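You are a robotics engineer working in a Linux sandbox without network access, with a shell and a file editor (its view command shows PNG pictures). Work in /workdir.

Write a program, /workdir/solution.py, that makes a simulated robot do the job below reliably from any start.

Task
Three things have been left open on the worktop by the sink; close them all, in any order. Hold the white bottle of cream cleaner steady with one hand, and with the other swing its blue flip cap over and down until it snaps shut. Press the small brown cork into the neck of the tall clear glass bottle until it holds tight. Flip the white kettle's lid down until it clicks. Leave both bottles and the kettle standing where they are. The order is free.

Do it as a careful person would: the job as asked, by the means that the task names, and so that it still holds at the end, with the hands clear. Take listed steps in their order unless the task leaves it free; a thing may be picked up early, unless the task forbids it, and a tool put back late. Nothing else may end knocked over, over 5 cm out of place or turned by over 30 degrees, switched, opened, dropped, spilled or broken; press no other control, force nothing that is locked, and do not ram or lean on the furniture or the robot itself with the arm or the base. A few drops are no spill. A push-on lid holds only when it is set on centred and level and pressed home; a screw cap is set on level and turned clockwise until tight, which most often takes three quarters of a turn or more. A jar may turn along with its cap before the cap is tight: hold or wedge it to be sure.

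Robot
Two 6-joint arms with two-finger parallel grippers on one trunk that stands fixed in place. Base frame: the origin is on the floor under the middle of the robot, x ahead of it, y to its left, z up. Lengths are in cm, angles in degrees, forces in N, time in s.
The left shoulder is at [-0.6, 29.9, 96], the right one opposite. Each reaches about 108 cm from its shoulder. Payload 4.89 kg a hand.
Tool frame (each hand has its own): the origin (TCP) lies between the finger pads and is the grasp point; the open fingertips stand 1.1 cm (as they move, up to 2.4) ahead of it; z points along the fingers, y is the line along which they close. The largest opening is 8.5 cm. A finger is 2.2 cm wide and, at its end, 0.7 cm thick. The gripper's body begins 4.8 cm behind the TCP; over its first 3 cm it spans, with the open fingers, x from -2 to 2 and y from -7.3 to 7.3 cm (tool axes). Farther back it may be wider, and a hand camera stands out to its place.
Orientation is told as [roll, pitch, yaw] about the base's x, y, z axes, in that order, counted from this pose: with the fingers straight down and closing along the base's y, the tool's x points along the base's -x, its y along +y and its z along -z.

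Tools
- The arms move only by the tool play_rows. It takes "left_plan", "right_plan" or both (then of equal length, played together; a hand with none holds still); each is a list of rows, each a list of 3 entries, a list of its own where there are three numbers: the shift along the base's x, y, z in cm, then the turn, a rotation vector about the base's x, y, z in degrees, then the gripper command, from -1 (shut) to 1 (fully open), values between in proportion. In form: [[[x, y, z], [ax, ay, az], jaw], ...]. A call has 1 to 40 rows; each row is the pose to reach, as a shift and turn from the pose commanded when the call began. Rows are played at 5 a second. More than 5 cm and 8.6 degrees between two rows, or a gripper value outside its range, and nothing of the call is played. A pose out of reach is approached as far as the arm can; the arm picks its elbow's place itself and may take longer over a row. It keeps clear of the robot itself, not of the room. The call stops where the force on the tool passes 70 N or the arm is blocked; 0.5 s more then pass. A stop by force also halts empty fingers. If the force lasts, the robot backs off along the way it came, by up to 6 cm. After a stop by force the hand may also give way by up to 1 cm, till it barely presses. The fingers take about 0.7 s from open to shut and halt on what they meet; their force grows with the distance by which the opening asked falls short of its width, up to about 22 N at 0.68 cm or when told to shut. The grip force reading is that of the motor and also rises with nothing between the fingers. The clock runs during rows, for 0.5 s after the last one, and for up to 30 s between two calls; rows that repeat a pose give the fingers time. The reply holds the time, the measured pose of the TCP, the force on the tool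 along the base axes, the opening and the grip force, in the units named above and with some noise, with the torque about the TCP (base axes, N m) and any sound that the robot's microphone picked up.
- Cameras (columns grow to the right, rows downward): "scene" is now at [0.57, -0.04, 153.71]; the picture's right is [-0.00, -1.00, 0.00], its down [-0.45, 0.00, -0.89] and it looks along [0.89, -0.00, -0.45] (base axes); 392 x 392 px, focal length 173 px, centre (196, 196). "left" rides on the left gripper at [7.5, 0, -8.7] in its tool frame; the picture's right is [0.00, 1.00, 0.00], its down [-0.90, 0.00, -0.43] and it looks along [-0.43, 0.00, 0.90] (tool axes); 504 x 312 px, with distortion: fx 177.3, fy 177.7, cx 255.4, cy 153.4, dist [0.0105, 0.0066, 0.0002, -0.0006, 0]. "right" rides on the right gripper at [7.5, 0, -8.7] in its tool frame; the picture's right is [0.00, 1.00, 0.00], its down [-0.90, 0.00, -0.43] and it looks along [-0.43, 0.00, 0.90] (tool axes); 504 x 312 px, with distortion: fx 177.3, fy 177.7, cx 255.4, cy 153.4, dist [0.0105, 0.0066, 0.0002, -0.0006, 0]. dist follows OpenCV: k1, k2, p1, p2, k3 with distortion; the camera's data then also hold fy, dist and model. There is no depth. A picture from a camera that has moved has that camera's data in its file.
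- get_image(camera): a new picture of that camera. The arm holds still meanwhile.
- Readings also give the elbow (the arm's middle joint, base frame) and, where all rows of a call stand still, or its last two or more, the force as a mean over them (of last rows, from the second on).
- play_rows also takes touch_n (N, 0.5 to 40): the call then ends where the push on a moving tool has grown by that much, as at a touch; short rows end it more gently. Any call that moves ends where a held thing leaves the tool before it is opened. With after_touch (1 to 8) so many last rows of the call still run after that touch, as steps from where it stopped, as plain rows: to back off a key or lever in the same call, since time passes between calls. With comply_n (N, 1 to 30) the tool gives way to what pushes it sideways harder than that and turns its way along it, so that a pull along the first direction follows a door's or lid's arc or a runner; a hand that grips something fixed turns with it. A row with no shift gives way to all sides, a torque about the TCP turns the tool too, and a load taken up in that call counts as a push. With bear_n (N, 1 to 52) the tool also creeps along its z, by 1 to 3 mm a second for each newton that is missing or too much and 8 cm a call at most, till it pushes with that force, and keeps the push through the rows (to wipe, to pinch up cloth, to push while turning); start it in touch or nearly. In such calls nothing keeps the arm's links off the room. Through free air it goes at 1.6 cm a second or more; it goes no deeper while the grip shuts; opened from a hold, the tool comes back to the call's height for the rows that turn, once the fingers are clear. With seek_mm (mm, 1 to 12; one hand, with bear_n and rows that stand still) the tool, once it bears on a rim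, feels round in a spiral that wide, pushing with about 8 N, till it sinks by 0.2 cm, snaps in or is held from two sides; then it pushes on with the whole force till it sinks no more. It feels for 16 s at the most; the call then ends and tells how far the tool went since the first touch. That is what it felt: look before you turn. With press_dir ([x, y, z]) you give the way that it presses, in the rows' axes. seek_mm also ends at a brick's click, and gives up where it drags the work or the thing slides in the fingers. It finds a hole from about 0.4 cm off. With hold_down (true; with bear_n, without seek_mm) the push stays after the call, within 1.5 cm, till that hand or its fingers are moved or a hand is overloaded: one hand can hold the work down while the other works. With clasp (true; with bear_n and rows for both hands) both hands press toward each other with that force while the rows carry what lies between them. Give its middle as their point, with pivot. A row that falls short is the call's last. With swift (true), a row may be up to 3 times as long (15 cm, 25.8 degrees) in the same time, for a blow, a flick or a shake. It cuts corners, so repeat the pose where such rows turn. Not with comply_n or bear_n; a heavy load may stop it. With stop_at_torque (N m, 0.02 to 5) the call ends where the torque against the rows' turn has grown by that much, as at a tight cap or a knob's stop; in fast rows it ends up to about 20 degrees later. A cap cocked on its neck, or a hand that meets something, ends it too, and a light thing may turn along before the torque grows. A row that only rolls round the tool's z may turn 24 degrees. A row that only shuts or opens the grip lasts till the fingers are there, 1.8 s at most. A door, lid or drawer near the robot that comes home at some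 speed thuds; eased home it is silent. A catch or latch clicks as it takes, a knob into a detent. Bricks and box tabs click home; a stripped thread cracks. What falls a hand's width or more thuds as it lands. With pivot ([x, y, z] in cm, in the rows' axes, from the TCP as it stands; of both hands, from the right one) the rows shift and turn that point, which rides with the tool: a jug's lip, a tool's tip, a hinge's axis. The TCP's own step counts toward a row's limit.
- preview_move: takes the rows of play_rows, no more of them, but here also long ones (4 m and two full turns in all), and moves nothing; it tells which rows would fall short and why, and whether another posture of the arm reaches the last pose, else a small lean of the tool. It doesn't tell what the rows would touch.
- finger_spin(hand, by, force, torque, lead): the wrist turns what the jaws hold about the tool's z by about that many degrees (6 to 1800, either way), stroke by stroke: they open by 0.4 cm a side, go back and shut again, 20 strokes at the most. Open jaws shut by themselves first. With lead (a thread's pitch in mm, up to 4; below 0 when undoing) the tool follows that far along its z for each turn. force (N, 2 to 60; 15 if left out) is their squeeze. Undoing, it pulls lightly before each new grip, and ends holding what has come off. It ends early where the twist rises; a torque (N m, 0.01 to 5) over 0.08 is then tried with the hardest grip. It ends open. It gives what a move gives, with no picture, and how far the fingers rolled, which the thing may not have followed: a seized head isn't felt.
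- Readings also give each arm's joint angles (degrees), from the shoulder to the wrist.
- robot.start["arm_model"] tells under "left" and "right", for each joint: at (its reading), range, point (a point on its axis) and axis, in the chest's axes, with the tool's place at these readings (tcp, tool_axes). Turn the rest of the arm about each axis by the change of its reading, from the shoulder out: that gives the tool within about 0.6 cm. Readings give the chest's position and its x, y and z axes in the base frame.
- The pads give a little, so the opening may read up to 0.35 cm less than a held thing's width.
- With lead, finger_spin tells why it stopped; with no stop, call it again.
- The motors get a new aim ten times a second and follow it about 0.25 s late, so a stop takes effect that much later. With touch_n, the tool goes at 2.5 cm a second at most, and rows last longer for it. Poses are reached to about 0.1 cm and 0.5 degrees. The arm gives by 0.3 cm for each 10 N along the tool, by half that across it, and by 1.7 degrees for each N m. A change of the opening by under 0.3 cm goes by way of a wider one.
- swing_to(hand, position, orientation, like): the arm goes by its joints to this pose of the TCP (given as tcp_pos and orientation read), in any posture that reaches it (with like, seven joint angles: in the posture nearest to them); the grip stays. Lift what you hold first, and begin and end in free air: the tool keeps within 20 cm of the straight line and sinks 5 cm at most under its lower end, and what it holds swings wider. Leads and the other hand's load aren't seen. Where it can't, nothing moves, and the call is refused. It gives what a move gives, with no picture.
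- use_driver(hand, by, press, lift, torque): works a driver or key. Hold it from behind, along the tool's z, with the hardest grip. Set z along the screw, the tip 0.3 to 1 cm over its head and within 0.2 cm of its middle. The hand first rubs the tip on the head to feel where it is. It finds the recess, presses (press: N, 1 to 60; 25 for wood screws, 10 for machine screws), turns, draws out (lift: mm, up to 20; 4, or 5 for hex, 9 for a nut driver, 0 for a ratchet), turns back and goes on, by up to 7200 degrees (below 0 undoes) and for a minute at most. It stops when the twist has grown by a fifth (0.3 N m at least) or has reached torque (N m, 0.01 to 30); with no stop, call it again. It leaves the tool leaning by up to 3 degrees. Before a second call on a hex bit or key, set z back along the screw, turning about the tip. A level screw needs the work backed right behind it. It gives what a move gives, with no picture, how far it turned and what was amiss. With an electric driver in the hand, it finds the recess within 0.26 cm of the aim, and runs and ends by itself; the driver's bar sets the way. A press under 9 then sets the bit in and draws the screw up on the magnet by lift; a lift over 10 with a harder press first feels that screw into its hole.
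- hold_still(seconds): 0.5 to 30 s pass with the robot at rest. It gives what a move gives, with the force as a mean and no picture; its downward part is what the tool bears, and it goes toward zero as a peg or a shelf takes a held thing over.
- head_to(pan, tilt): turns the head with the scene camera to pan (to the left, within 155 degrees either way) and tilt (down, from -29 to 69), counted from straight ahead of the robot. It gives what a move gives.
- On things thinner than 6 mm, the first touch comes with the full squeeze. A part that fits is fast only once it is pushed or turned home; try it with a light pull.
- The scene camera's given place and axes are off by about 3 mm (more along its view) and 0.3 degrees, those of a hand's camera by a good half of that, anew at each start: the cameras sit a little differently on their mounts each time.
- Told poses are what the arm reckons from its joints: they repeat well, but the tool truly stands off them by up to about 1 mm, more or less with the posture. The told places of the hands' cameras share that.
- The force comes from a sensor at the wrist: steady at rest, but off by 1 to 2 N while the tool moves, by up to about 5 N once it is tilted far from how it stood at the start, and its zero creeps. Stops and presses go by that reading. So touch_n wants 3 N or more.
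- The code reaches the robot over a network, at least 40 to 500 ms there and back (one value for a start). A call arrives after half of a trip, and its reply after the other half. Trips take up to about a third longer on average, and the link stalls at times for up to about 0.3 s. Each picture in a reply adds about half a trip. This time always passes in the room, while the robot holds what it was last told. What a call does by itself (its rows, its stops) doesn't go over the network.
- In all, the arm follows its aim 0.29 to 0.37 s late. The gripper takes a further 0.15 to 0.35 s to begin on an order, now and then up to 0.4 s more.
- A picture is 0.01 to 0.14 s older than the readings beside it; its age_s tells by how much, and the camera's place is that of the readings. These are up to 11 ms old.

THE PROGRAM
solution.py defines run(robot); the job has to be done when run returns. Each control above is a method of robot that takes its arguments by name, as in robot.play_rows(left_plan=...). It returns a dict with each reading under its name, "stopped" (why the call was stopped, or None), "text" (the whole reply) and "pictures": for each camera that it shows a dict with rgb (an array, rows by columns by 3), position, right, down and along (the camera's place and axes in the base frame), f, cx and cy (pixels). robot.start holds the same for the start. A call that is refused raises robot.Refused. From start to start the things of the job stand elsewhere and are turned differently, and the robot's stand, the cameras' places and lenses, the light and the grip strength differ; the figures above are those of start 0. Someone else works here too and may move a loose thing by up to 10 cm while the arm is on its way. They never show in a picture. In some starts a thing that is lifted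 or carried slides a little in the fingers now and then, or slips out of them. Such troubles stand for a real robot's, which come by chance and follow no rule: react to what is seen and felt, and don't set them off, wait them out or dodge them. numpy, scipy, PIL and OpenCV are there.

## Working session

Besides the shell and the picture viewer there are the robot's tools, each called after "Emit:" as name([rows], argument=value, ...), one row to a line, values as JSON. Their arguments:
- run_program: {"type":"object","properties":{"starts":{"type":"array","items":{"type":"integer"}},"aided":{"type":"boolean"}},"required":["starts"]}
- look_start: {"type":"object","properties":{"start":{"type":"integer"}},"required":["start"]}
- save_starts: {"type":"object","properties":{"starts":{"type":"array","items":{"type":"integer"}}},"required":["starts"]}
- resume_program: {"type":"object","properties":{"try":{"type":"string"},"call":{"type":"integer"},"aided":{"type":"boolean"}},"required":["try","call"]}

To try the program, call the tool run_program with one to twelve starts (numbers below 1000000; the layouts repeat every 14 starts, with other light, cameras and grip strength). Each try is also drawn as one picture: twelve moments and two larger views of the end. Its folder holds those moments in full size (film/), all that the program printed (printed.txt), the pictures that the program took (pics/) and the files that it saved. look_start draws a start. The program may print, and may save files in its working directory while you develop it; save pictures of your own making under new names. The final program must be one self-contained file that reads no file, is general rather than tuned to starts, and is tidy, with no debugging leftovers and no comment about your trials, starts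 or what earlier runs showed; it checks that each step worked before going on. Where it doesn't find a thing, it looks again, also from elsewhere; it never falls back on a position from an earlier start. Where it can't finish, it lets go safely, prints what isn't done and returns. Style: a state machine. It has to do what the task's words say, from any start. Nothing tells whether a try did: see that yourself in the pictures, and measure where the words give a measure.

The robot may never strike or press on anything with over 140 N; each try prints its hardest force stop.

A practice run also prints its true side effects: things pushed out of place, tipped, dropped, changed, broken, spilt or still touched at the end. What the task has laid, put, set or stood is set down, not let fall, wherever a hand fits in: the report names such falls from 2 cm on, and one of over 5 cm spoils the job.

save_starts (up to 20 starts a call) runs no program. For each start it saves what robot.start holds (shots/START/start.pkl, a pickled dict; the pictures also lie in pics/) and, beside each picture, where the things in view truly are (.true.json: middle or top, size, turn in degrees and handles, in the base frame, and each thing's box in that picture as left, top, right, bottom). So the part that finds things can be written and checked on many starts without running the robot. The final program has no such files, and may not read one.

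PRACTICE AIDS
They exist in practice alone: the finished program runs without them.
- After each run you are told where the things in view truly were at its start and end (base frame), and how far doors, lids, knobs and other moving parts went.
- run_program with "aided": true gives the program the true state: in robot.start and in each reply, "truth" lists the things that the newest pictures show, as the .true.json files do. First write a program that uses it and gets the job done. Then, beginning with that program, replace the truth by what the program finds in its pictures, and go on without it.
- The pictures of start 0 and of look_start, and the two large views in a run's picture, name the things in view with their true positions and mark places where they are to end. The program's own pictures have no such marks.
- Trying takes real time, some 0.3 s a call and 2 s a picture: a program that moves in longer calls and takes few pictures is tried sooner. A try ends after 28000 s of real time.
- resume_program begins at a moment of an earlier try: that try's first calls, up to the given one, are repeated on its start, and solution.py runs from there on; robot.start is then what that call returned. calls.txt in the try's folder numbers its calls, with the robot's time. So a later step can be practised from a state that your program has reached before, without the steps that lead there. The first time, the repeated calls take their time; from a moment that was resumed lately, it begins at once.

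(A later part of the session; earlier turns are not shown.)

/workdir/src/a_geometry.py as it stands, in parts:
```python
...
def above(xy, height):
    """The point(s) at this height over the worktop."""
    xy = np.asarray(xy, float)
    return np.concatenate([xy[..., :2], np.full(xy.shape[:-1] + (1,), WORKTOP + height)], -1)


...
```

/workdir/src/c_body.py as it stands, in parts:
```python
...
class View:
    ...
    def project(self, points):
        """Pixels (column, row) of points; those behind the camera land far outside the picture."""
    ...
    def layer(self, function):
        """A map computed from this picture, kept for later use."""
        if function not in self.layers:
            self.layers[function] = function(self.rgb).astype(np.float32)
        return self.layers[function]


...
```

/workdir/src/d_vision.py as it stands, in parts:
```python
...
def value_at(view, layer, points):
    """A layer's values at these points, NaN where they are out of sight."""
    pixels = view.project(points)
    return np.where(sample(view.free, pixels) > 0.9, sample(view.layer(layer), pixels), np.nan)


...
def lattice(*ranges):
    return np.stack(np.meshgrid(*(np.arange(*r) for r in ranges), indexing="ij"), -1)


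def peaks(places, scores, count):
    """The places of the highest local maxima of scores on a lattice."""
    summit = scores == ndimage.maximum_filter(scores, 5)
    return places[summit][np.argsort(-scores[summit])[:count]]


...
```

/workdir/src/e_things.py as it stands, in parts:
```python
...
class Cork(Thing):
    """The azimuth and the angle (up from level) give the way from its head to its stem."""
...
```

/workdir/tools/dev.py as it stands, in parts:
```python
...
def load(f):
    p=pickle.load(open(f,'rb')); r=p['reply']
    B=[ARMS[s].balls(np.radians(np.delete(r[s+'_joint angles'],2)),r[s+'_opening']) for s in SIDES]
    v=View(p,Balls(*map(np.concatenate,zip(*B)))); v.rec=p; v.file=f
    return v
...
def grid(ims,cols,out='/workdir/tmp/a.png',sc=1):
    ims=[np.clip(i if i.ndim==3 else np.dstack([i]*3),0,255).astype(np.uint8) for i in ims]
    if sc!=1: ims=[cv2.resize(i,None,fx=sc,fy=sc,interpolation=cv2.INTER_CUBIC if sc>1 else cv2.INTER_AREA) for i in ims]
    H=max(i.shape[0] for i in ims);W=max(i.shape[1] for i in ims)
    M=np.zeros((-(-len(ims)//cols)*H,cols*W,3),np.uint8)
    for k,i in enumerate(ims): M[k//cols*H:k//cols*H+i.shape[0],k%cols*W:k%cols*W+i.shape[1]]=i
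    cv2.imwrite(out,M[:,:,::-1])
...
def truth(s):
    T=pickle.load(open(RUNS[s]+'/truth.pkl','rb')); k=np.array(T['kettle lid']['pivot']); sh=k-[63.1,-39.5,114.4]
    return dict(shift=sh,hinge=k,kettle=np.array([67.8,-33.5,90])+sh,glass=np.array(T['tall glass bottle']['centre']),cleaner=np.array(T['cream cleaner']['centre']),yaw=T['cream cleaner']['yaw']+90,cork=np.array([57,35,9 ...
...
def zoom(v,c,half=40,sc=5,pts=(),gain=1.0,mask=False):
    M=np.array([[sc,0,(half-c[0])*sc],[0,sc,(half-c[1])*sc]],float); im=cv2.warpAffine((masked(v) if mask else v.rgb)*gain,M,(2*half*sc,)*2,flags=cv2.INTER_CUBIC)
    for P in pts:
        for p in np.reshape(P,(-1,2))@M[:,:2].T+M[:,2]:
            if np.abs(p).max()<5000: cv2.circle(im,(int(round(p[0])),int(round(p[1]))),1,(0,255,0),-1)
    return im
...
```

```bash
cd /workdir && cat src/g_job.py; cat exp/rec.py; cat tools/dev.py; cat tools/t12.py; cat exp/post.py; cat exp/drop.py
```

```text
# ---------------------------------------------------------------------------------------------
# The job as a state machine: each state does one step, checks it and returns the next state
# ---------------------------------------------------------------------------------------------

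class Job:
    UNDONE = {Kettle: "the kettle's lid is not shut",
              Cleaner: "the cream cleaner's cap is not shut",
              Cork: "the cork is not fast in the glass bottle"}
    TRIES = 6                       # for each of the three things
    SETBACKS = 24                   # in all
    # each try at seating the cork: its offset from the mouth as that is seen, and the force
    SEATINGS = [(np.zeros(3), 14.0), (np.zeros(3), 18.0),
                *((0.3 * heading(turn), 16.0) for turn in (0.0, 120.0, 240.0, 60.0, 180.0, 300.0))]

    def __init__(self, robot):
        self.body = Body(robot)
        self.things = {}
        self.planner = Planner(self.body, self.things)
        self.tries = dict.fromkeys(self.UNDONE, 0)
        self.done = set()
        self.surveys = 0
        self.missed = {}            # where a close look has just failed to find a thing
        self.doubted = set()        # neighbours that have called for a new survey during this step
        self.entry = {side: self.body.rest(side) for side in SIDES}     # where each hand last went down
        self.plan = None            # the plan that is being carried out
        self.hold = None            # the plan of the hand that is at the cleaner's body
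        self.pick = None            # the plan by which the cork that is now in the fingers was taken
        self.grip = None            # how that cork was last seen to sit in them
        self.seatings = []          # the tries at seating it that are left
        self.idle_force = 0.0       # what the force sensor read before the cork met the bottle

    def run(self):
        state, setbacks = self.survey, 0
        while state:
            try:
                state = state()
            except (Setback, self.body.robot.Refused) as setback:
                print(f"Setback in {state.__name__}: {setback}")
                setbacks += 1
                if state == self.finish:
                    break
                state = self.recover if setbacks < self.SETBACKS else self.finish
        for kind, message in self.UNDONE.items():
            if kind not in self.done:
                print("Not done:", message)

    # Steps that the states share

    def confirm(self, view, kind, within=1.5):
        """The thing as a new picture shows it, provided that it still stands where it did."""
        thing = self.things[kind]
        found = thing.refit([view])
        if not found.sure or found.distance(thing) > within:
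            self.missed[kind] = thing
            raise Setback(f"the {kind.NAME} is not where it was")
        return found

    def sight(self, kind):
        """Look down on a thing and its neighbours with one hand's camera, and refine its place."""
        body = self.body
        side, pose = self.planner.overlook(self.things[kind])
        body.park(OTHER[side])
        body.travel(side, pose)
        view = body.look(side)
        self.things[kind] = target = self.confirm(view, kind)
        for other in {Kettle, Cleaner, GlassBottle} - self.doubted - {kind}:
            thing = self.things[other]
            if thing.distance(target) < 30.0 and thing.in_sight(view) and not thing.stands([view]):
                self.doubted.add(other)
                raise Setback(f"the {other.NAME} may have been moved")

    def descend(self, plan, gap):
        """Bring the plan's hand over and down to where its work begins."""
        self.body.jaw[plan.side] = gap
        self.body.travel(plan.side, plan.descent[0])
        self.entry[plan.side] = plan.descent[0]
        self.body.follow(plan.side, plan.descent[1:], step=2.5)

    def withdraw(self, side):
        """Take the hand up to over the skyline by the clearest way, or else back to where it came from."""
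        body = self.body
        if body.room.headroom(body.balls(side)) < 0:
            poses = self.planner.way_up(side, body.aim[side], body.gap(side), body.balls(OTHER[side]))[1]
            body.follow(side, poses[1:] or [self.entry[side]], step=3.0)

    def let_go_of_cleaner(self):
        """Take the hand at the cap away first, then open the other and back it out the way it came."""
        body, hold = self.body, self.hold
        self.withdraw(OTHER[hold.side])
        body.park(OTHER[hold.side])
        body.grip(hold.side, FULL_GAP)
        self.hold = None
        body.follow(hold.side, hold.descent[::-1], step=3.0)

    def has_cork(self):
        if self.pick and abs(self.body.gap(self.pick.side) - 2 * Cork.RADIUS) > 0.5:
            self.pick = None
        return self.pick is not None

    def check_cork(self):
        if not self.has_cork():
            raise Setback("the cork is not in the fingers")

    def complete(self, kind):
        self.done.add(kind)
        self.doubted.clear()
        return self.choose

    # States: finding out what there is to do

    def survey(self):
        """Look over the whole worktop with both hands and the head; each survey from other places."""
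        body = self.body
        shift = ((0, 0), (-4, 7), (4, -7))[self.surveys % 3]
        self.surveys += 1
        views = []
        for places in ({"left": 42.0, "right": -10.0}, {"right": -38.0, "left": 16.0}):
            for side, y in places.items():
                if not (self.pick and self.pick.side == side):
                    body.jaw[side] = FULL_GAP
                body.travel(side, Pose(np.array([52.0 + shift[0], y + shift[1], SKYLINE + 12.5]), attitude(0, 12)))
            views += [body.look(side) for side in SIDES]
        for side in SIDES:
            body.park(side)
        views.append(body.face(above((76.0, 0.0), 0.0)))
        body.room = Room(find_worktop_front(views))
        self.take_stock(views)
        return self.choose

    def take_stock(self, views):
        """Find each thing afresh, except for a shut one that still stands where it did."""
        taken = []
        loose_cork = not self.has_cork() and Cork not in self.done
        for kind in (Kettle, Cleaner, GlassBottle, Cork) if loose_cork else (Kettle, Cleaner, GlassBottle):
            known, missed = self.things.get(kind), self.missed.pop(kind, None)
            if not (kind in (Kettle, Cleaner) and known and known.down and known.stands(views)):
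                self.things[kind] = kind.find(views, self.body.room.front + 2.0, taken, missed)
            taken += self.things[kind].posts()

    def choose(self):
        """Go on with the cork if it is in the fingers, else with the first thing that has not failed too often."""
        left = [kind for kind in self.UNDONE if kind not in self.done and self.tries[kind] < self.TRIES]
        if self.has_cork():
            self.tries[Cork] += 1
            return self.carry_cork if Cork in left and self.grip else self.put_cork_back
        if not left:
            return self.finish
        kind = min(left, key=lambda kind: self.tries[kind] // 3)
        self.tries[kind] += 1
        return {Kettle: self.flip_lid, Cleaner: self.hold_cleaner, Cork: self.take_cork}[kind]

    # States: the kettle

    def flip_lid(self):
        """Push the lid over from behind with the shut fingertips."""
        body = self.body
        self.sight(Kettle)
        self.plan = plan = self.planner.lid_flip()
        body.park(OTHER[plan.side])
        self.descend(plan, 0.0)
        body.listen()
        body.follow(plan.side, plan.work[1:], step=1.0, touch_n=10.0)
        return self.check_lid

    def check_lid(self):
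        """See from above that the lid is down; it is latched if it has clicked."""
        body, side = self.body, self.plan.side
        self.withdraw(side)
        body.travel(side, self.planner.overlook(self.things[Kettle], [side])[1])
        view = body.look(side)
        self.things[Kettle] = kettle = self.confirm(view, Kettle)
        if kettle.lid_up(view):
            raise Setback("the kettle's lid is still up")
        kettle.state[3] = 0.0
        return self.complete(Kettle) if "click" in body.listen() else self.press_lid

    def press_lid(self):
        """Press home a lid that is down.  It is latched if it clicks or already lies as low as it can."""
        body = self.body
        plan = self.planner.lid_press()
        body.park(OTHER[plan.side])
        self.descend(plan, 0.0)
        if body.feel(plan.side, plan.work[-1].p - plan.work[0].p, 4.0):
            body.press_down(plan.side, 18.0)
        latched = "click" in body.listen() or abs(body.tip_height(plan.side) - Kettle.LID_TOP) < 1.0
        body.follow(plan.side, plan.descent[::-1], step=2.5)
        if not latched:
            raise Setback("the kettle's lid did not latch")
        return self.complete(Kettle)

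    # States: the cream cleaner

    def hold_cleaner(self):
        """Take the bottle by its flat sides; the fingers then tell exactly where its middle is."""
        body = self.body
        self.sight(Cleaner)
        cleaner = self.things[Cleaner]
        hold, swing = self.planner.cleaner_hold()
        body.park(swing.side)
        self.descend(hold, FULL_GAP)
        self.hold = hold
        view = body.look(hold.side)
        if cleaner.in_sight(view):
            self.confirm(view, Cleaner, within=2.0)
        body.follow(hold.side, hold.work[1:], step=2.0)
        if abs(body.grip(hold.side, 0.0) - Cleaner.THICKNESS) > 0.8:
            raise Setback("the cleaner is not in the fingers")
        across = hold.work[-1].R[:, 1]
        cleaner.state[:2] += (across * ((body.pose(hold.side).p - cleaner.place) @ across))[:2]
        return self.swing_cap

    def swing_cap(self):
        """Swing the cap over with the other hand's shut fingertips."""
        body, side = self.body, OTHER[self.hold.side]
        self.plan = plan = self.planner.first(self.planner.cap_swings(side, body.balls(self.hold.side)), "the cap")
        self.descend(plan, 0.0)
        body.listen()
        body.follow(side, plan.work[1:], step=0.6, touch_n=12.0)
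        return self.snap_cap

    def snap_cap(self):
        """Press the cap home.  It is shut if it is down to its height and has clicked, now or before."""
        body, side, cleaner = self.body, self.plan.side, self.things[Cleaner]
        body.stay(side, 2)
        idle = body.force(side)[2]
        if body.feel(side, -1.6 * UP, 4.0):
            body.press_down(side, 12.0 + idle)
        height = body.tip_height(side)
        clicked = "click" in body.listen() or cleaner.down
        body.follow(side, [body.shifted(side, 2.5 * UP)], step=1.5)
        if not clicked or abs(height - Cleaner.CAP_TOP) > 0.45:
            raise Setback("the cap did not snap shut")
        cleaner.state[3] = 0.0
        self.complete(Cleaner)
        return self.release_cleaner

    def release_cleaner(self):
        self.let_go_of_cleaner()
        return self.choose

    # States: the cork

    def take_cork(self):
        """Take the cork by its head, after a last look from just over it."""
        body = self.body
        self.sight(Cork)
        plan = self.planner.cork_pick() or self.planner.cork_turn()
        side, planned = plan.side, self.things[Cork]
        body.park(OTHER[side])
        self.descend(plan, Planner.CORK_GAP)
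        shift = self.confirm(body.look(side), Cork).place - planned.place
        plan = plan._replace(work=[Pose(pose.p + shift, pose.R) for pose in plan.work])
        body.follow(side, plan.work[:2], step=1.5)
        body.grip(side, 0.0)
        self.pick, self.grip = plan, plan.grip
        self.check_cork()
        del self.things[Cork]
        return self.lift_cork if plan.grip else self.turn_cork

    def turn_cork(self):
        self.body.follow(self.pick.side, self.pick.work[2:4], step=2.0)
        return self.set_cork_down

    def lift_cork(self):
        self.body.follow(self.pick.side, self.pick.descent[::-1], step=3.0)
        return self.carry_cork

    def carry_cork(self):
        """Bring the cork to the bottle, with the hand's camera over the mouth."""
        body, side = self.body, self.pick.side
        self.check_cork()
        insertions = self.planner.cork_insertions(side, self.grip, body.joints(side)[5])
        self.plan = self.planner.first(insertions, "the bottle's mouth")
        body.park(OTHER[side])
        self.descend(self.plan, 0.0)
        self.seatings = list(self.SEATINGS)
        return self.find_mouth

    def find_mouth(self):
        """Move the camera onto the bottle's axis, from where the mouth's place is seen exactly."""
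        body, side = self.body, self.plan.side
        for _ in range(3):
            self.check_cork()
            view = body.look(side)
            self.things[GlassBottle] = bottle = self.confirm(view, GlassBottle, within=2.5).centred(view)
            error = (bottle.place - view.origin) * [1, 1, 0]
            if np.linalg.norm(error) < 0.25:
                break
            body.follow(side, [body.shifted(side, error)])
        return self.aim_cork

    def aim_cork(self):
        """See how the cork sits in the fingers by now, and bring its stem over the mouth."""
        body, side, axes = self.body, self.plan.side, self.plan.work[-1].R
        over = above(self.things[GlassBottle].place, GlassBottle.HEIGHT + Cork.STEM_END + 1.8)
        body.follow(side, [holding(over, axes, self.grip.point)], step=1.5)
        self.check_cork()
        view, now = body.look(side), body.pose(side)
        expected = now.p + now.R @ self.grip.point
        seen = Cork.in_fingers(view, expected)
        self.grip = self.grip._replace(point=self.grip.point + ((seen - expected) * [1, 1, 0]) @ now.R)
        offset, _ = self.seatings[0]
        body.settle(side, holding(over + offset, now.R, self.grip.point).p)
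        return self.seat_cork

    def seat_cork(self):
        """Lower the cork till it bears on the bottle, then press it home."""
        body, side = self.body, self.plan.side
        _, force = self.seatings.pop(0)
        body.stay(side, 2)
        self.idle_force = body.force(side)[2]
        if body.feel(side, -3.8 * UP, 3.0):
            body.press_down(side, force + self.idle_force)
        return self.test_cork

    def test_cork(self):
        """Pull lightly: the cork is fast if the bottle's weight comes to hang on it."""
        body, side = self.body, self.plan.side
        for rise in (0.45, 0.15, 0.15, 0.15, 0.15, 0.15, 0.15):
            body.stay(side, 3, shift=rise * UP)
            if body.force(side)[2] - self.idle_force < -2.2:
                body.stay(side, 2, shift=-0.2 * UP)
                return self.release_cork
        self.check_cork()
        body.follow(side, [body.shifted(side, 2.5 * UP)], step=1.0)
        if not self.seatings:
            return self.put_cork_back
        camera = above(self.things[GlassBottle].place, Planner.MOUTH_VIEW)
        body.follow(side, [holding(camera, self.plan.work[0].R, CAMERA_IN_TOOL)], step=1.5)
        return self.find_mouth

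    def release_cork(self):
        body, side = self.body, self.plan.side
        body.grip(side, Planner.CORK_GAP)
        self.pick = None
        self.complete(Cork)
        body.follow(side, [body.shifted(side, 3.0 * UP)], step=1.5)
        self.withdraw(side)
        return self.choose

    def put_cork_back(self):
        """Bring the cork back over the place that it was taken from."""
        self.withdraw(self.pick.side)
        self.body.park(OTHER[self.pick.side])
        self.descend(self.pick, 0.0)
        self.body.follow(self.pick.side, self.pick.work[:1])
        return self.set_cork_down

    def set_cork_down(self):
        """Lower the cork till it stands or lies on the worktop, and only then let go."""
        body, side = self.body, self.pick.side
        body.feel(side, -(Planner.CORK_LIFT + 0.2) * UP, 3.0)
        body.grip(side, Planner.CORK_GAP)
        self.pick = None
        body.follow(side, [body.shifted(side, Planner.CORK_LIFT * UP)], step=2.0)
        return self.recover

    # States: after a setback, and the end

    def clear_hands(self):
        """Let go of the cleaner and take both hands up and away; a cork stays in the fingers."""
        if self.hold:
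            self.let_go_of_cleaner()
        for side in SIDES:
            self.withdraw(side)
        for side in SIDES:
            self.body.park(side)

    def recover(self):
        self.clear_hands()
        return self.survey

    def finish(self):
        if self.has_cork():
            self.put_cork_back()
            self.set_cork_down()
        self.clear_hands()


def run(robot):
    Job(robot).run()


# ---- dev recorder
import pickle, sys, time
np.set_printoptions(precision=2,suppress=True,linewidth=200)
_n=[0]
def _who():
    f=sys._getframe(2); names=[]
    while f and f.f_code.co_name!='run': names.append(f.f_code.co_name); f=f.f_back
    return names[-1] if names else 'run'
def _rec(self,camera):
    r=self._note(self.robot.get_image(camera=camera)); p=r['pictures'][camera]
    balls=Balls(*map(np.concatenate, zip(*map(self.balls, SIDES))))
    _n[0]+=1
    pickle.dump(dict(p,truth=r.get('truth'),cam=camera,reply={k:v for k,v in self.reply.items() if k not in('pictures','text')}),open(f'v{_n[0]:02d}_{_who()}.pkl','wb'))
    _log(f'look v{_n[0]:02d} {camera} {_who()}')
    return View(p,balls)
Body.look=_rec
def _log(*a): print(*a,file=open('log.txt','a'))
_play=Body._play
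def _p(self,side,places,axes,**o):
    s=_play(self,side,places,axes,**o); r=self.reply
    _log(f"{r['t']:6.1f} {_who()} {side[0]} n{len(places)}",{k:round(float(v),1) for k,v in o.items() if k!='press_dir'} or '',r[side+'_tcp_pos'],'err',np.array(r[side+'_tcp_pos'])-places[-1],'F',self.force(side),'gap',r[side+'_opening'],r[side+'_gripper_force'],r.get('heard') or '',(r['stopped'] or '')[:110])
    return s
Body._play=_p
def _wrap(cls,name,show,static=False):
    f=getattr(cls,name)
    def g(*a,**k):
        r=f(*a,**k); _log('  ',name,*show(r,*a)); return r
    setattr(cls,name,staticmethod(g) if static else g)
for _k in (Kettle,Cleaner,GlassBottle,Cork):
    _wrap(_k,'refit',lambda r,s,v:(type(s).__name__,r.state,'%.2f'%r.score,'d%.2f'%r.distance(s)))
_wrap(GlassBottle,'centred',lambda r,s,v:(r.state,'%.2f'%r.score,'cam',v.origin))
_wrap(Cork,'in_fingers',lambda r,v,e:(r-e,),True)
_wrap(Kettle,'lid_up',lambda r,s,v:('%.2f'%s.match_lid([v],np.array([*s.state[:3],82.0])),))
_wrap(Job,'take_stock',lambda r,s,v:['front %.1f'%s.body.room.front]+[f'{k.__name__}{t.state} {t.score:.2f}' for k,t in s.things.items()])
_first=Planner.first
def _f(plans,purpose):
    r=_first(plans,purpose)
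    for p in ([r] if isinstance(r,Plan) else r):
        if isinstance(p,Plan):
            R=p.work[0].R; z=R[:,2]; tilt=np.degrees(np.arccos(np.clip(-z[2],-1,1))); az=azimuth_of(z) if tilt>1 else 0
            _log('   plan',purpose,'%s c%.1f az%.0f t%.0f r%.0f %s'%(p.side[0],p.cost,az,tilt,np.degrees(Rotation.from_matrix(attitude(az,tilt).T@R).as_rotvec()[2]),p.descent[0].p-p.work[0].p))
    return r
Planner.first=staticmethod(_f)
import glob,pickle,sys,os,time
_src=sorted(glob.glob('/workdir/src/[a-z]_*.py'))
for _f in _src: exec(compile(open(_f).read(),_f,'exec'))
_d=pickle.load(open('/workdir/shots/0/start.pkl','rb'))
ARMS={s:Arm(s,_d['arm_model'][s],np.array(_d['chest position'])) for s in SIDES}
def load(f):
    p=pickle.load(open(f,'rb')); r=p['reply']
    B=[ARMS[s].balls(np.radians(np.delete(r[s+'_joint angles'],2)),r[s+'_opening']) for s in SIDES]
    v=View(p,Balls(*map(np.concatenate,zip(*B)))); v.rec=p; v.file=f
    return v
def views(run,pat='*'): return [load(f) for f in sorted(glob.glob(f'{run}/v[0-9][0-9]_{pat}.pkl'))]
def grid(ims,cols,out='/workdir/tmp/a.png',sc=1):
    ims=[np.clip(i if i.ndim==3 else np.dstack([i]*3),0,255).astype(np.uint8) for i in ims]
    if sc!=1: ims=[cv2.resize(i,None,fx=sc,fy=sc,interpolation=cv2.INTER_CUBIC if sc>1 else cv2.INTER_AREA) for i in ims]
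    H=max(i.shape[0] for i in ims);W=max(i.shape[1] for i in ims)
    M=np.zeros((-(-len(ims)//cols)*H,cols*W,3),np.uint8)
    for k,i in enumerate(ims): M[k//cols*H:k//cols*H+i.shape[0],k%cols*W:k%cols*W+i.shape[1]]=i
    cv2.imwrite(out,M[:,:,::-1])
def masked(v):
    im=v.rgb.copy(); im[...,0]+=60*(1-v.free); return im
RUNS={int(r.split('start')[1]):r for r in glob.glob('/workdir/runs/01[12]_start*')}
def truth(s):
    T=pickle.load(open(RUNS[s]+'/truth.pkl','rb')); k=np.array(T['kettle lid']['pivot']); sh=k-[63.1,-39.5,114.4]
    return dict(shift=sh,hinge=k,kettle=np.array([67.8,-33.5,90])+sh,glass=np.array(T['tall glass bottle']['centre']),cleaner=np.array(T['cream cleaner']['centre']),yaw=T['cream cleaner']['yaw']+90,cork=np.array([57,35,91.8])+sh)
def plane(v,o,e1,e2,r1,r2,res,img=None,lines=0):
    a=np.arange(r1[0],r1[1],res); b=np.arange(r2[0],r2[1],res)
    P=np.array(o,float)+a[None,:,None]*np.array(e1,float)+b[:,None,None]*np.array(e2,float)
    m=v.project(P).astype(np.float32)
    im=cv2.remap(v.rgb if img is None else img,m[...,0],m[...,1],cv2.INTER_CUBIC)
    if lines:
        for x in np.arange(np.ceil(r1[0]/lines)*lines,r1[1],lines): im[::4,int(round((x-r1[0])/res))%im.shape[1]]=(0,255,0) if x else (255,0,0)
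        for x in np.arange(np.ceil(r2[0]/lines)*lines,r2[1],lines): im[int(round((x-r2[0])/res))%im.shape[0],::4]=(0,255,0) if x else (255,0,0)
    return im
def crop(v,solids,half=40,sc=3,draw=True):
    L=[outline(v,s) for s in solids]; c=np.concatenate([l.pixels for l in L]).mean(0)
    M=np.array([[sc,0,(half-c[0])*sc],[0,sc,(half-c[1])*sc]]); im=cv2.warpAffine(masked(v),M,(2*half*sc,)*2,flags=cv2.INTER_CUBIC)
    if draw:
        for l in L:
            for p in l.pixels@M[:,:2].T+M[:,2]: cv2.circle(im,(int(round(p[0])),int(round(p[1]))),0,(0,255,0),-1)
    return im
def zoom(v,c,half=40,sc=5,pts=(),gain=1.0,mask=False):
    M=np.array([[sc,0,(half-c[0])*sc],[0,sc,(half-c[1])*sc]],float); im=cv2.warpAffine((masked(v) if mask else v.rgb)*gain,M,(2*half*sc,)*2,flags=cv2.INTER_CUBIC)
    for P in pts:
        for p in np.reshape(P,(-1,2))@M[:,:2].T+M[:,2]:
            if np.abs(p).max()<5000: cv2.circle(im,(int(round(p[0])),int(round(p[1]))),1,(0,255,0),-1)
    return im
def ring(v,c,r,n=16): return v.project(np.array(c)+r*heading(np.arange(n)*360/n))
def surveys(pats=('runs/01[1-9]_start*','runs/0[2-9]*_start*')):
    for r in sorted(sum((glob.glob(p) for p in pats),[])):
        s=int(r.split('start')[1])
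        F=sorted(glob.glob(r+'/v*_survey.pkl')) or sorted(glob.glob(r+'/v0*_s[A-E].pkl'))
        for i in range(0,len(F)-4,5): yield r,s,i//5,[load(f) for f in F[i:i+5]]
def corkdata(pat='runs/02[1]_start*'):
    for r in sorted(glob.glob(pat)):
        for l in open(r+'/log.txt'):
            w=l.split()
            if w and w[0] in ('DATA','OVER','SURVEY'):
                n=int(w[2]); st=np.array(list(map(float,w[3:7])))
                yield r,w[0],w[1],[load(glob.glob(r+'/v%02d_*.pkl'%k)[0]) for k in range(n,n+(5 if w[0]=='SURVEY' else 1))],st
__name__='x'; exec(open('tools/t11.py').read())
np.set_printoptions(precision=1,suppress=True,linewidth=220)
gaps=[]
for r,tag,V,st in dataset():
    s=int(r.split('start')[1])%14; T=truth(s); front=45+T['shift'][0]
    taken=Kettle([*T['kettle'][:2],52,82],1).posts()+Cleaner([*T['cleaner'][:2],T['yaw'],150],1).posts()+GlassBottle(T['glass'][:2],1).posts()
    places=lattice((front,front+Cork.DEPTH,.5),(-62.,62.,.5)); t=time.time()
    F=[Cork.fit(V,g) for g in Cork.guesses(V,places)]; rank=[i//2 for i,f in enumerate(F) if np.linalg.norm(f.state[:2]-st[:2])<2][:1]; F=[f for f in F if distance_to_posts(f.place+UP,taken)>=0.5]
    near=[f for f in F if np.linalg.norm(f.state[:2]-st[:2])<2]; far=[f for f in F if f not in near]
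    b=max(near,key=lambda f:f.score) if near else None; w=max(far,key=lambda f:f.score) if far else None
    g=(b.score if b else 0)-(w.score if w else 0); gaps.append(g)
    if tag!='up' or g<0.25 or rank!=[0] or b.state[3]!=-90: print(r[5:],tag,rank,' '.join('%.2f'%f.score for f in near[:2]),b and (b.state[:2]-st[:2]),b and b.state[3],'az%.0f'%wrap(b.state[2]-st[2]) if b and tag=='lying' else '','| false',w and '%.2f'%w.score,w and w.state[:2]-T['shift'][:2],'%.1fs'%(time.time()-t))
print(len(gaps),np.sort(gaps)[:8]*100)
for r,kind,tag,V,st in corkdata():
    if kind=='SURVEY': continue
    c=Cork(st,1)
    if not c.in_sight(V[0]): continue
    F=[c.fit(V,c.best_near(V,st[:2],a)) for a in (-90,0,90)]
    print(r[9:],kind,tag,' '.join('%.2f'%f.score for f in F),max(F,key=lambda f:f.score).state-st)


# ---- experiment: pictures of the cork in all postures
def run(robot):
    J=Job(robot); b=J.body; s='left'; P=J.planner
    rng=np.random.default_rng(int(robot.start['pictures']['scene']['rgb'].sum()))
    J.survey(); J.things[Cork].state[3]=-90; J.sight(Cork)
    bear=P.bearing(s,J.things[Cork].place)
    def down(first,gap=5.0):
        plan=P.first(P.ranked([(0,s,[first,first])],5.0,P.posts(Cork)),'x'); J.descend(plan,gap)
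    def close(tag,cork,axes,offs):
        mid=Cork.middle(cork.state); pt=cork_grip(36,0.3).point
        for i,(a,u) in enumerate(offs):
            pose=holding(mid+a*axes[:,1]+u*UP,axes,pt)
            if i==0: down(pose)
            else: b.follow(s,[pose],step=3.0)
            b.look(s); _log('DATA',tag,_n[0],*cork.state)
    def turn(cork,A,B,new):
        tip=tip_ahead(2.28); t=np.arccos(-A[2,2]); mid=Cork.middle(cork.state); m2=Cork.middle(new.state)
        pt=np.array([0,0,tip-(0.85 if t<0.1 else 0.1)])
        down(holding(mid+5*UP,A,pt)); b.follow(s,[holding(mid,A,pt)],step=1.5); b.grip(s,0.0)
        b.follow(s,[holding(mid+5*UP,A,pt),holding(m2+5*UP,B,pt)],step=2.0)
        b.follow(s,[holding(m2+0.8*UP,B,pt)],step=1.5); b.feel(s,-0.85*UP,3.0); b.grip(s,5.0); b.follow(s,[b.shifted(s,5*UP)],step=2.0); J.withdraw(s)
        return new
    def data(tag,cork):
        b.park(s); n=_n[0]; J.survey(); _log('SURVEY',tag,n+1,*cork.state); J.things[Cork]=cork
        side,pose=P.overlook(cork,[s]); b.travel(s,pose); b.look(s); _log('OVER',tag,_n[0],*cork.state)
        close(tag,cork,attitude(bear-35,36,180),[(7,8),(0,5),(-7,8)]); J.withdraw(s)
    c=J.things[Cork]
    close('up',c,attitude(bear-35,36,180),[(7,8),(-7,8),(0,5)])
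    c=c.refit([b.look(s)]); c.state[3]=-90; J.withdraw(s); xy=c.state[:2].copy()
    az=bear+rng.uniform(-100,-60)
    c=turn(c,attitude(az,-45,0),attitude(az,45,0),Cork([*xy,az,0],1))
    data('lying',c)
    close('lying0',c,attitude(az,40,0),[(7,8),(0,5),(-7,8)]); J.withdraw(s)
    az2=bear+90+rng.uniform(-15,15)
    c=turn(c,attitude(az,0,0),attitude(az2,0,0),Cork([*xy,az2,0],1))
    data('lying',c)
    c=turn(c,attitude(az2,-45,0),attitude(az2,45,0),Cork([*xy,az2,90],1))
    data('inv',c)
    b.park(s)


# ---- experiment: drop the cork once
_lift=Job.lift_cork; _init=Job.__init__; _dropped=[]
def _i(self,robot):
    _init(self,robot); self.done|={Kettle,Cleaner}
Job.__init__=_i
def lift_cork(self):
    if _dropped: return _lift(self)
    b,s=self.body,self.pick.side
    rng=np.random.default_rng(int(b.robot.start['pictures']['scene']['rgb'].sum()))
    h=rng.choice([3.0,8.0,15.0,33.0]); _dropped.append(h); print('drop from',h)
    b.follow(s,[b.shifted(s,h*UP)],step=3.0)
    b.jaw[s]=3.2; b.follow(s,[b.shifted(s,np.array([*rng.normal(size=2),3.0]))],step=1.0); b.grip(s,0.0)
    self.check_cork()
Job.lift_cork=lift_cork
```

```bash
cd /workdir && cat tools/t11.py; time python tools/t12.py
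```

```text
exec(open('tools/dev.py').read())
import functools
def dataset():
    D=[]
    for r,kind,tag,V,st in corkdata():
        if kind=='SURVEY': D.append((r,tag,V,st))
    V=views('runs/020_start8','survey')
    for i in (5,10,15): D.append(('runs/020_start8','lying',V[i:i+5],np.array([57.4,35.5,232,0])))
    for r in sorted(glob.glob('runs/01[2489]_start*')+glob.glob('runs/02[01]_start*')):
        s=int(r.split('start')[1])%14
        F=sorted(glob.glob(r+'/v*_survey.pkl')) or sorted(glob.glob(r+'/v0*_s[A-E].pkl'))
        D.append((r,'up',[load(f) for f in F[:5]],np.array([*truth(s)['cork'][:2],0,-90])))
    return D
if __name__=='__main__':
    D=dataset(); ims=[]
    def warmth(rgb):
        red,green,blue=cv2.split(cv2.GaussianBlur(balanced(rgb),(0,0),0.6)); return (red-blue)/(red+blue+0.15)
    for r,tag,V,st in D[:12]+D[12::9]:
        v=V[0]; c=v.project(Cork.middle(st)); M=np.array([[3,0,(12-c[0])*3],[0,3,(12-c[1])*3]],float)
        w=lambda im:cv2.warpAffine(im,M,(72,72),flags=cv2.INTER_CUBIC)
        ims.append(np.concatenate([w(v.rgb),np.dstack([w(128+v.layer(warmth)*800)]*3),np.dstack([w(v.layer(corkness)*255)]*3)],0))
    grid(ims,16)
021_start22 lying [0] 0.53 0.67 [ 0.5 -0.6] 0.0 az-6 | false 0.33 [43.5  4.9] 1.8s
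021_start22 lying [0] 0.58 0.58 [-0.1 -0.8] 0.0 az-6 | false 0.34 [ 44.1 -23.8] 1.8s
021_start22 inv [0] 0.67 0.51 [-0.7 -0.1] -90.0  | false 0.33 [ 43.5 -33.5] 1.7s
021_start24 lying [0] 0.66 0.72 [-0.2  0.2] 0.0 az-1 | false 0.44 [ 43.9 -29.9] 1.7s
021_start24 lying [0] 0.57 0.65 [-0.  -0.4] 0.0 az-1 | false 0.32 [ 66.4 -15.2] 1.8s
021_start24 inv [0] 0.75 0.58 [-0.2 -0.4] -90.0  | false 0.39 [ 67.6 -15.4] 1.8s
021_start8 lying [0] 0.54 0.68 [-0.2 -0.2] 0.0 az-1 | false 0.43 [ 43.7 -36.7] 1.6s
021_start8 lying [0] 0.57 0.63 [-0.3 -0.3] 0.0 az-2 | false 0.36 [ 44.  -29.4] 1.7s
021_start8 inv [0] 0.69 0.59 [-0.6 -0. ] -90.0  | false 0.45 [ 43.7 -43.9] 1.6s
020_start8 lying [0] 0.53 0.66 [0.4 0.8] 0.0 az4 | false 0.44 [ 43.6 -13.7] 1.8s
020_start8 lying [0] 0.53 0.60 [0.3 0.9] 0.0 az4 | false 0.36 [ 44.1 -54.6] 1.7s
020_start8 lying [0] 0.48 0.58 [0.3 1. ] 0.0 az4 | false 0.40 [ 43.7 -40.4] 1.9s
012_start7 up []  None None  | false 0.41 [ 43.8 -17.1] 1.9s
019_start113 up [1] 0.61 0.45 [-0.1  0.1] -90.0  | false 0.36 [43.9 48.6] 1.5s
50 [-41.1  17.3  22.5  23.7  24.1  24.7  25.1  25.2]
start22 DATA up 0.90 0.57 0.88 [ 0.5  0.  -2.5  0. ]
start22 OVER lying 0.66 0.64 0.66 [ -0.3   0.2  74.4 -90. ]
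start22 DATA lying 0.53 0.67 0.52 [  0.6  -0.1 360.    0. ]
start22 DATA lying 0.63 0.71 0.58 [  0.5  -0.1 359.4   0. ]
start22 DATA lying0 0.37 0.83 0.45 [  0.4   0.4 360.6   0. ]
start22 DATA lying0 0.31 0.82 0.53 [  0.3   0.4 360.6   0. ]
start22 DATA lying0 0.38 0.83 0.48 [  0.3   0.2 362.5   0. ]
start22 OVER lying 0.65 0.61 0.63 [ -0.7  -0.7 -92.8 -90. ]
start22 DATA lying 0.45 0.69 0.46 [ 0.2 -0.5  0.4  0. ]
start22 DATA lying 0.65 0.65 0.60 [ 0.2 -0.4 -2.8  0. ]
start22 OVER inv 0.85 0.54 0.85 [ -0.5  -0.4 -92.8   0. ]
start22 DATA inv 0.63 0.54 0.67 [  0.2  -0.2 -92.8   0. ]
start22 DATA inv 0.81 0.57 0.85 [  0.2  -0.2 -92.8   0. ]
start22 DATA inv 0.54 0.49 0.57 [  0.   -0.4 -92.8   0. ]
start24 DATA up 0.85 0.55 0.80 [-0.   0.3  0.   0. ]
start24 OVER lying 0.69 0.65 0.69 [ -0.6   0.2 106.1 -90. ]
start24 DATA lying 0.37 0.53 0.36 [ -0.3  -0.6 170.5   0. ]
start24 DATA lying 0.68 0.65 0.60 [ -0.2   0.3 106.1 -90. ]
start24 DATA lying0 0.32 0.79 0.39 [ -0.5   0.4 359.8   0. ]
start24 DATA lying0 0.33 0.83 0.54 [ -0.4   0.3 358.6   0. ]
start24 DATA lying0 0.41 0.80 0.44 [ -0.4   0.4 359.8   0. ]
start24 OVER lying 0.68 0.65 0.68 [ -0.2   0.1 -62.5  90. ]
start24 DATA lying 0.47 0.66 0.46 [  0.4   0.9 211.3   0. ]
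start24 DATA lying 0.67 0.68 0.57 [ 0.1 -0.1 -0.6  0. ]
start24 OVER inv 0.79 0.65 0.80 [ -0.2  -0.3 -62.5   0. ]
start24 DATA inv 0.85 0.51 0.86 [ -0.    0.  -62.5   0. ]
start27 DATA up 0.84 0.55 0.82 [ 0.3 -0.1  0.   0. ]
start8 DATA up 0.82 0.51 0.81 [ 0.4 -0.3  0.   0. ]
start8 OVER lying 0.59 0.61 0.59 [ -0.6   0.4 370.9   0. ]
start8 DATA lying 0.35 0.39 0.36 [ -0.8   0.4 421.5   0. ]
start8 DATA lying 0.64 0.62 0.58 [  0.1  -0.   81.5 -90. ]
start8 DATA lying0 0.32 0.78 0.37 [  0.1   0.5 359.7   0. ]
start8 DATA lying0 0.29 0.80 0.53 [ -0.1   0.6 364.    0. ]
start8 DATA lying0 0.38 0.73 0.45 [ -0.2   0.3 366.5   0. ]
start8 OVER lying 0.59 0.52 0.58 [ -0.7   0.1 -78.7 -90. ]
start8 DATA lying 0.70 0.64 0.67 [  0.1  -0.2 -78.7 -90. ]
start8 OVER inv 0.87 0.53 0.87 [ -0.5   0.1 -78.7   0. ]
start8 DATA inv 0.62 0.62 0.67 [  0.2  -0.1 -78.7   0. ]
start8 DATA inv 0.73 0.49 0.79 [  0.1  -0.1 -78.7   0. ]
real	1m34.725s
user	1m29.991s
sys	0m4.412s
```

```bash
cd /workdir && cat > tmp/q.py <<'E'
exec(open('tools/dev.py').read())
r='runs/012_start7'
F=sorted(glob.glob(r+'/v0*_s[A-E].pkl')); V=[load(f) for f in F[:5]]
T=truth(7); print(T)
ims=[zoom(v,v.project(T['cork']),half=40,sc=4,mask=True) for v in V]
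ims+=[np.dstack([cv2.warpAffine(128+127*v.layer(warmth),np.array([[4,0,(40-v.project(T['cork'])[0])*4],[0,4,(40-v.project(T['cork'])[1])*4]],float),(320,320))]*3) for v in V]
grid(ims,5)
for v in V: print(v.origin)
E
python tmp/q.py
```

```text
{'shift': array([0., 0., 0.]), 'hinge': array([ 63.1, -39.5, 114.4]), 'kettle': array([ 67.8, -33.5,  90. ]), 'glass': array([ 69.4,  12.6, 107.5]), 'cleaner': array([ 60.5,  23.7, 100.3]), 'yaw': 43.0, 'cork': array([57. , 35. , 91.8])}
[ 42.89  41.99 148.01]
[ 42.9   -9.94 148.  ]
[ 42.82  15.9  148.  ]
[ 42.85 -38.04 147.98]
[-1.1000e-01 -0.0000e+00  1.5162e+02]
```

View /workdir/tmp/a.png

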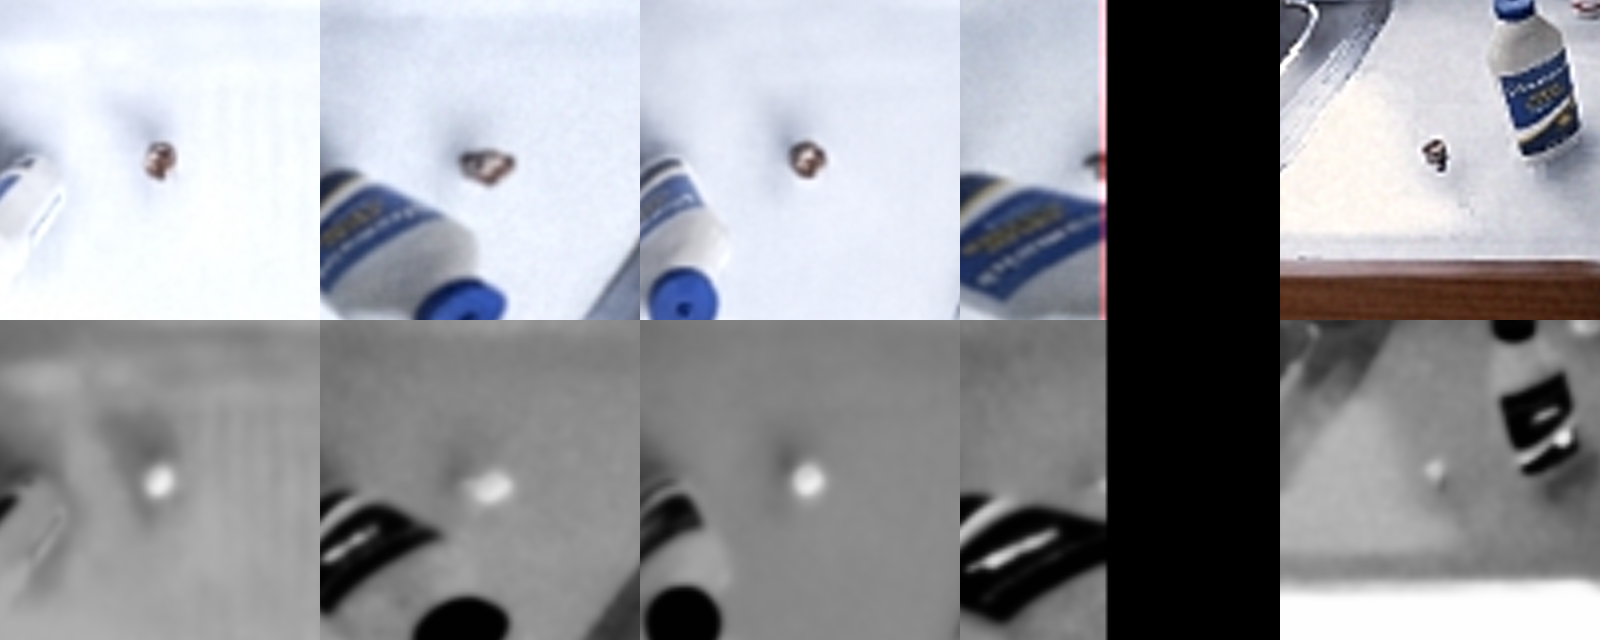

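```bash
cd /workdir && cat > tmp/q.py <<'E'
exec(open('tools/dev.py').read())
np.set_printoptions(precision=2,suppress=True,linewidth=200)
r='runs/012_start7'
F=sorted(glob.glob(r+'/v0*_s[A-E].pkl')); V=[load(f) for f in F[:5]]
T=truth(7); front=45
places=lattice((front,front+Cork.DEPTH,.5),(-62.,62.,.5))
ring = np.abs(np.linalg.norm(lattice((-7, 8, 1), (-7, 8, 1)), axis=-1) - 6) < 0.6
lone=[];W=[]
for view in V:
    warm = value_at(view, warmth, above(places, 1.6)); W.append(np.nan_to_num(warm))
    lone.append(ndimage.gaussian_filter(np.nan_to_num(warm), 1.0)- ndimage.percentile_filter(np.nan_to_num(warm, nan=1.0), 80, footprint=ring).clip(min=0))
S=np.sort(lone,0)[-3:].mean(0)
for p in peaks(places,S,14):
    i,j=int((p[0]-front)*2),int((p[1]+62)*2); print(p,S[i,j],np.array(lone)[:,i,j])
i,j=int((57-front)*2),int((35+62)*2); print(np.array(lone)[:,i,j],np.array(W)[:,i,j])
grid([128+127*w[::-1,::-1] for w in W]+[128+127*S[::-1,::-1]],2,sc=3)
E
python tmp/q.py
```

```text
[ 45. -14.] 0.42143807 [ 0.26  0.56  0.1   0.45 -0.06]
[ 45. -17.] 0.40970287 [ 0.26  0.51  0.1   0.46 -0.07]
[ 45.  -34.5] 0.40168133 [-1.    0.56  0.14  0.5  -0.07]
[ 45. -39.] 0.39703155 [-1.    0.53  0.13  0.53 -0.11]
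[ 45. -28.] 0.39555016 [-1.    0.51  0.17  0.51 -0.07]
[ 45.  -26.5] 0.39255556 [-1.    0.51  0.16  0.51 -0.07]
[ 45.  -24.5] 0.39026722 [-1.    0.56  0.17  0.44 -0.06]
[57.  35.5] 0.38735047 [ 0.32  0.28  0.56 -1.   -0.13]
[ 45.  -19.5] 0.37748384 [-0.82  0.54  0.13  0.46 -0.06]
[45.  17.5] 0.37365684 [ 0.14  0.47  0.1   0.51 -0.05]
[ 45. -43.] 0.37040415 [-1.    0.49  0.11  0.5  -0.13]
[45. 11.] 0.3616457 [ 0.1   0.53  0.02  0.46 -0.15]
[45.  6.] 0.35428098 [ 0.1   0.48 -0.01  0.48 -0.21]
[ 45. -51.] 0.35238338 [-1.    0.55 -1.    0.6  -0.09]
[ 0.4   0.15  0.4  -1.   -0.2 ] [ 0.83  0.31  0.65  0.   -0.03]
```

View /workdir/tmp/a.png

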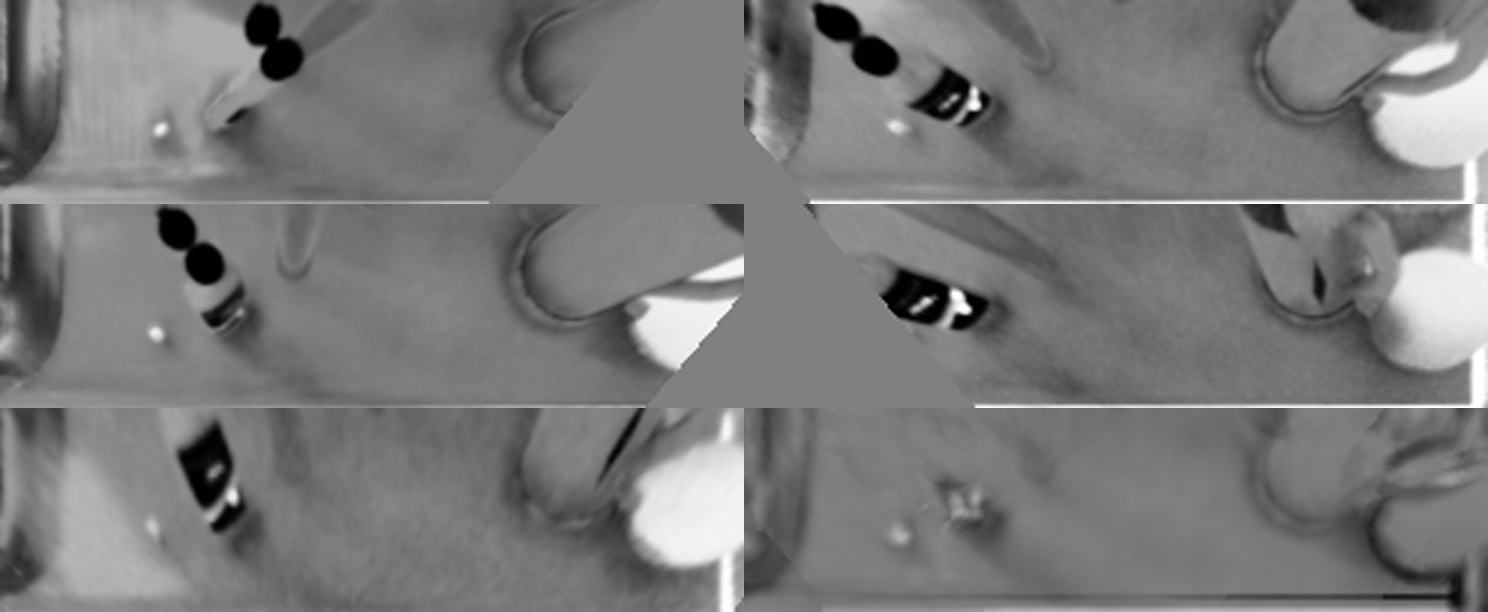

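```bash
cd /workdir && python - <<'E'
p='src/e_things.py'; s=open(p).read()
old='''            lone.append(ndimage.gaussian_filter(np.nan_to_num(warm), 1.0)
                        - ndimage.percentile_filter(np.nan_to_num(warm, nan=1.0), 80, footprint=ring).clip(min=0))
'''
new='''            around = ndimage.percentile_filter(np.nan_to_num(warm, nan=1.0), 80, footprint=ring, mode="nearest")
            lone.append(ndimage.gaussian_filter(np.nan_to_num(warm), 1.0) - around.clip(min=0))
'''
assert old in s; open(p,'w').write(s.replace(old,new))
E
python tools/t12.py | head -20
```

```text
021_start22 lying [0] 0.53 0.67 [ 0.5 -0.6] 0.0 az-6 | false 0.40 [ 75.9 -61.6] 1.8s
021_start22 lying [0] 0.58 0.58 [-0.1 -0.8] 0.0 az-6 | false 0.26 [49.6 -7.3] 1.6s
021_start22 inv [0] 0.67 0.51 [-0.7 -0.1] -90.0  | false 0.37 [ 48.7 -18.1] 1.8s
021_start24 lying [0] 0.66 0.72 [-0.2  0.2] 0.0 az-1 | false 0.44 [ 68.1 -47.7] 1.8s
021_start24 lying [0] 0.57 0.65 [-0.  -0.4] 0.0 az-1 | false 0.32 [ 66.4 -15.2] 1.5s
021_start24 inv [0] 0.75 0.58 [-0.2 -0.4] -90.0  | false 0.39 [ 67.6 -15.4] 1.6s
021_start8 lying [0] 0.54 0.68 [-0.2 -0.2] 0.0 az-1 | false 0.50 [ 49.3 -61.1] 1.5s
021_start8 lying [0] 0.57 0.63 [-0.3 -0.3] 0.0 az-2 | false 0.24 [ 66.6 -58.1] 1.5s
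021_start8 inv [0] 0.69 0.59 [-0.6 -0. ] -90.0  | false 0.31 [ 49.1 -17.9] 1.5s
020_start8 lying [0] 0.53 0.66 [0.4 0.8] 0.0 az4 | false 0.43 [ 75.5 -60.8] 1.5s
020_start8 lying [0] 0.53 0.60 [0.3 0.9] 0.0 az4 | false 0.30 [ 54.5 -14.1] 1.6s
020_start8 lying [0] 0.48 0.58 [0.3 1. ] 0.0 az4 | false 0.33 [ 49.  -17.9] 1.6s
018_start102 up [0] 0.72 0.47 [-0.1 -0.3] -90.0  | false 0.53 [ 50.2 -60.9] 1.5s
019_start113 up [1] 0.61 0.45 [-0.1  0.1] -90.0  | false 0.48 [ 50.2 -60.8] 1.5s
50 [13.7 17.9 19.6 23.2 24.5 25.5 26.4 26.5]
start22 DATA up 0.90 0.57 0.88 [ 0.5  0.  -2.5  0. ]
start22 OVER lying 0.66 0.64 0.66 [ -0.3   0.2  74.4 -90. ]
start22 DATA lying 0.53 0.67 0.52 [  0.6  -0.1 360.    0. ]
start22 DATA lying 0.63 0.71 0.58 [  0.5  -0.1 359.4   0. ]
start22 DATA lying0 0.37 0.83 0.45 [  0.4   0.4 360.6   0. ]
```

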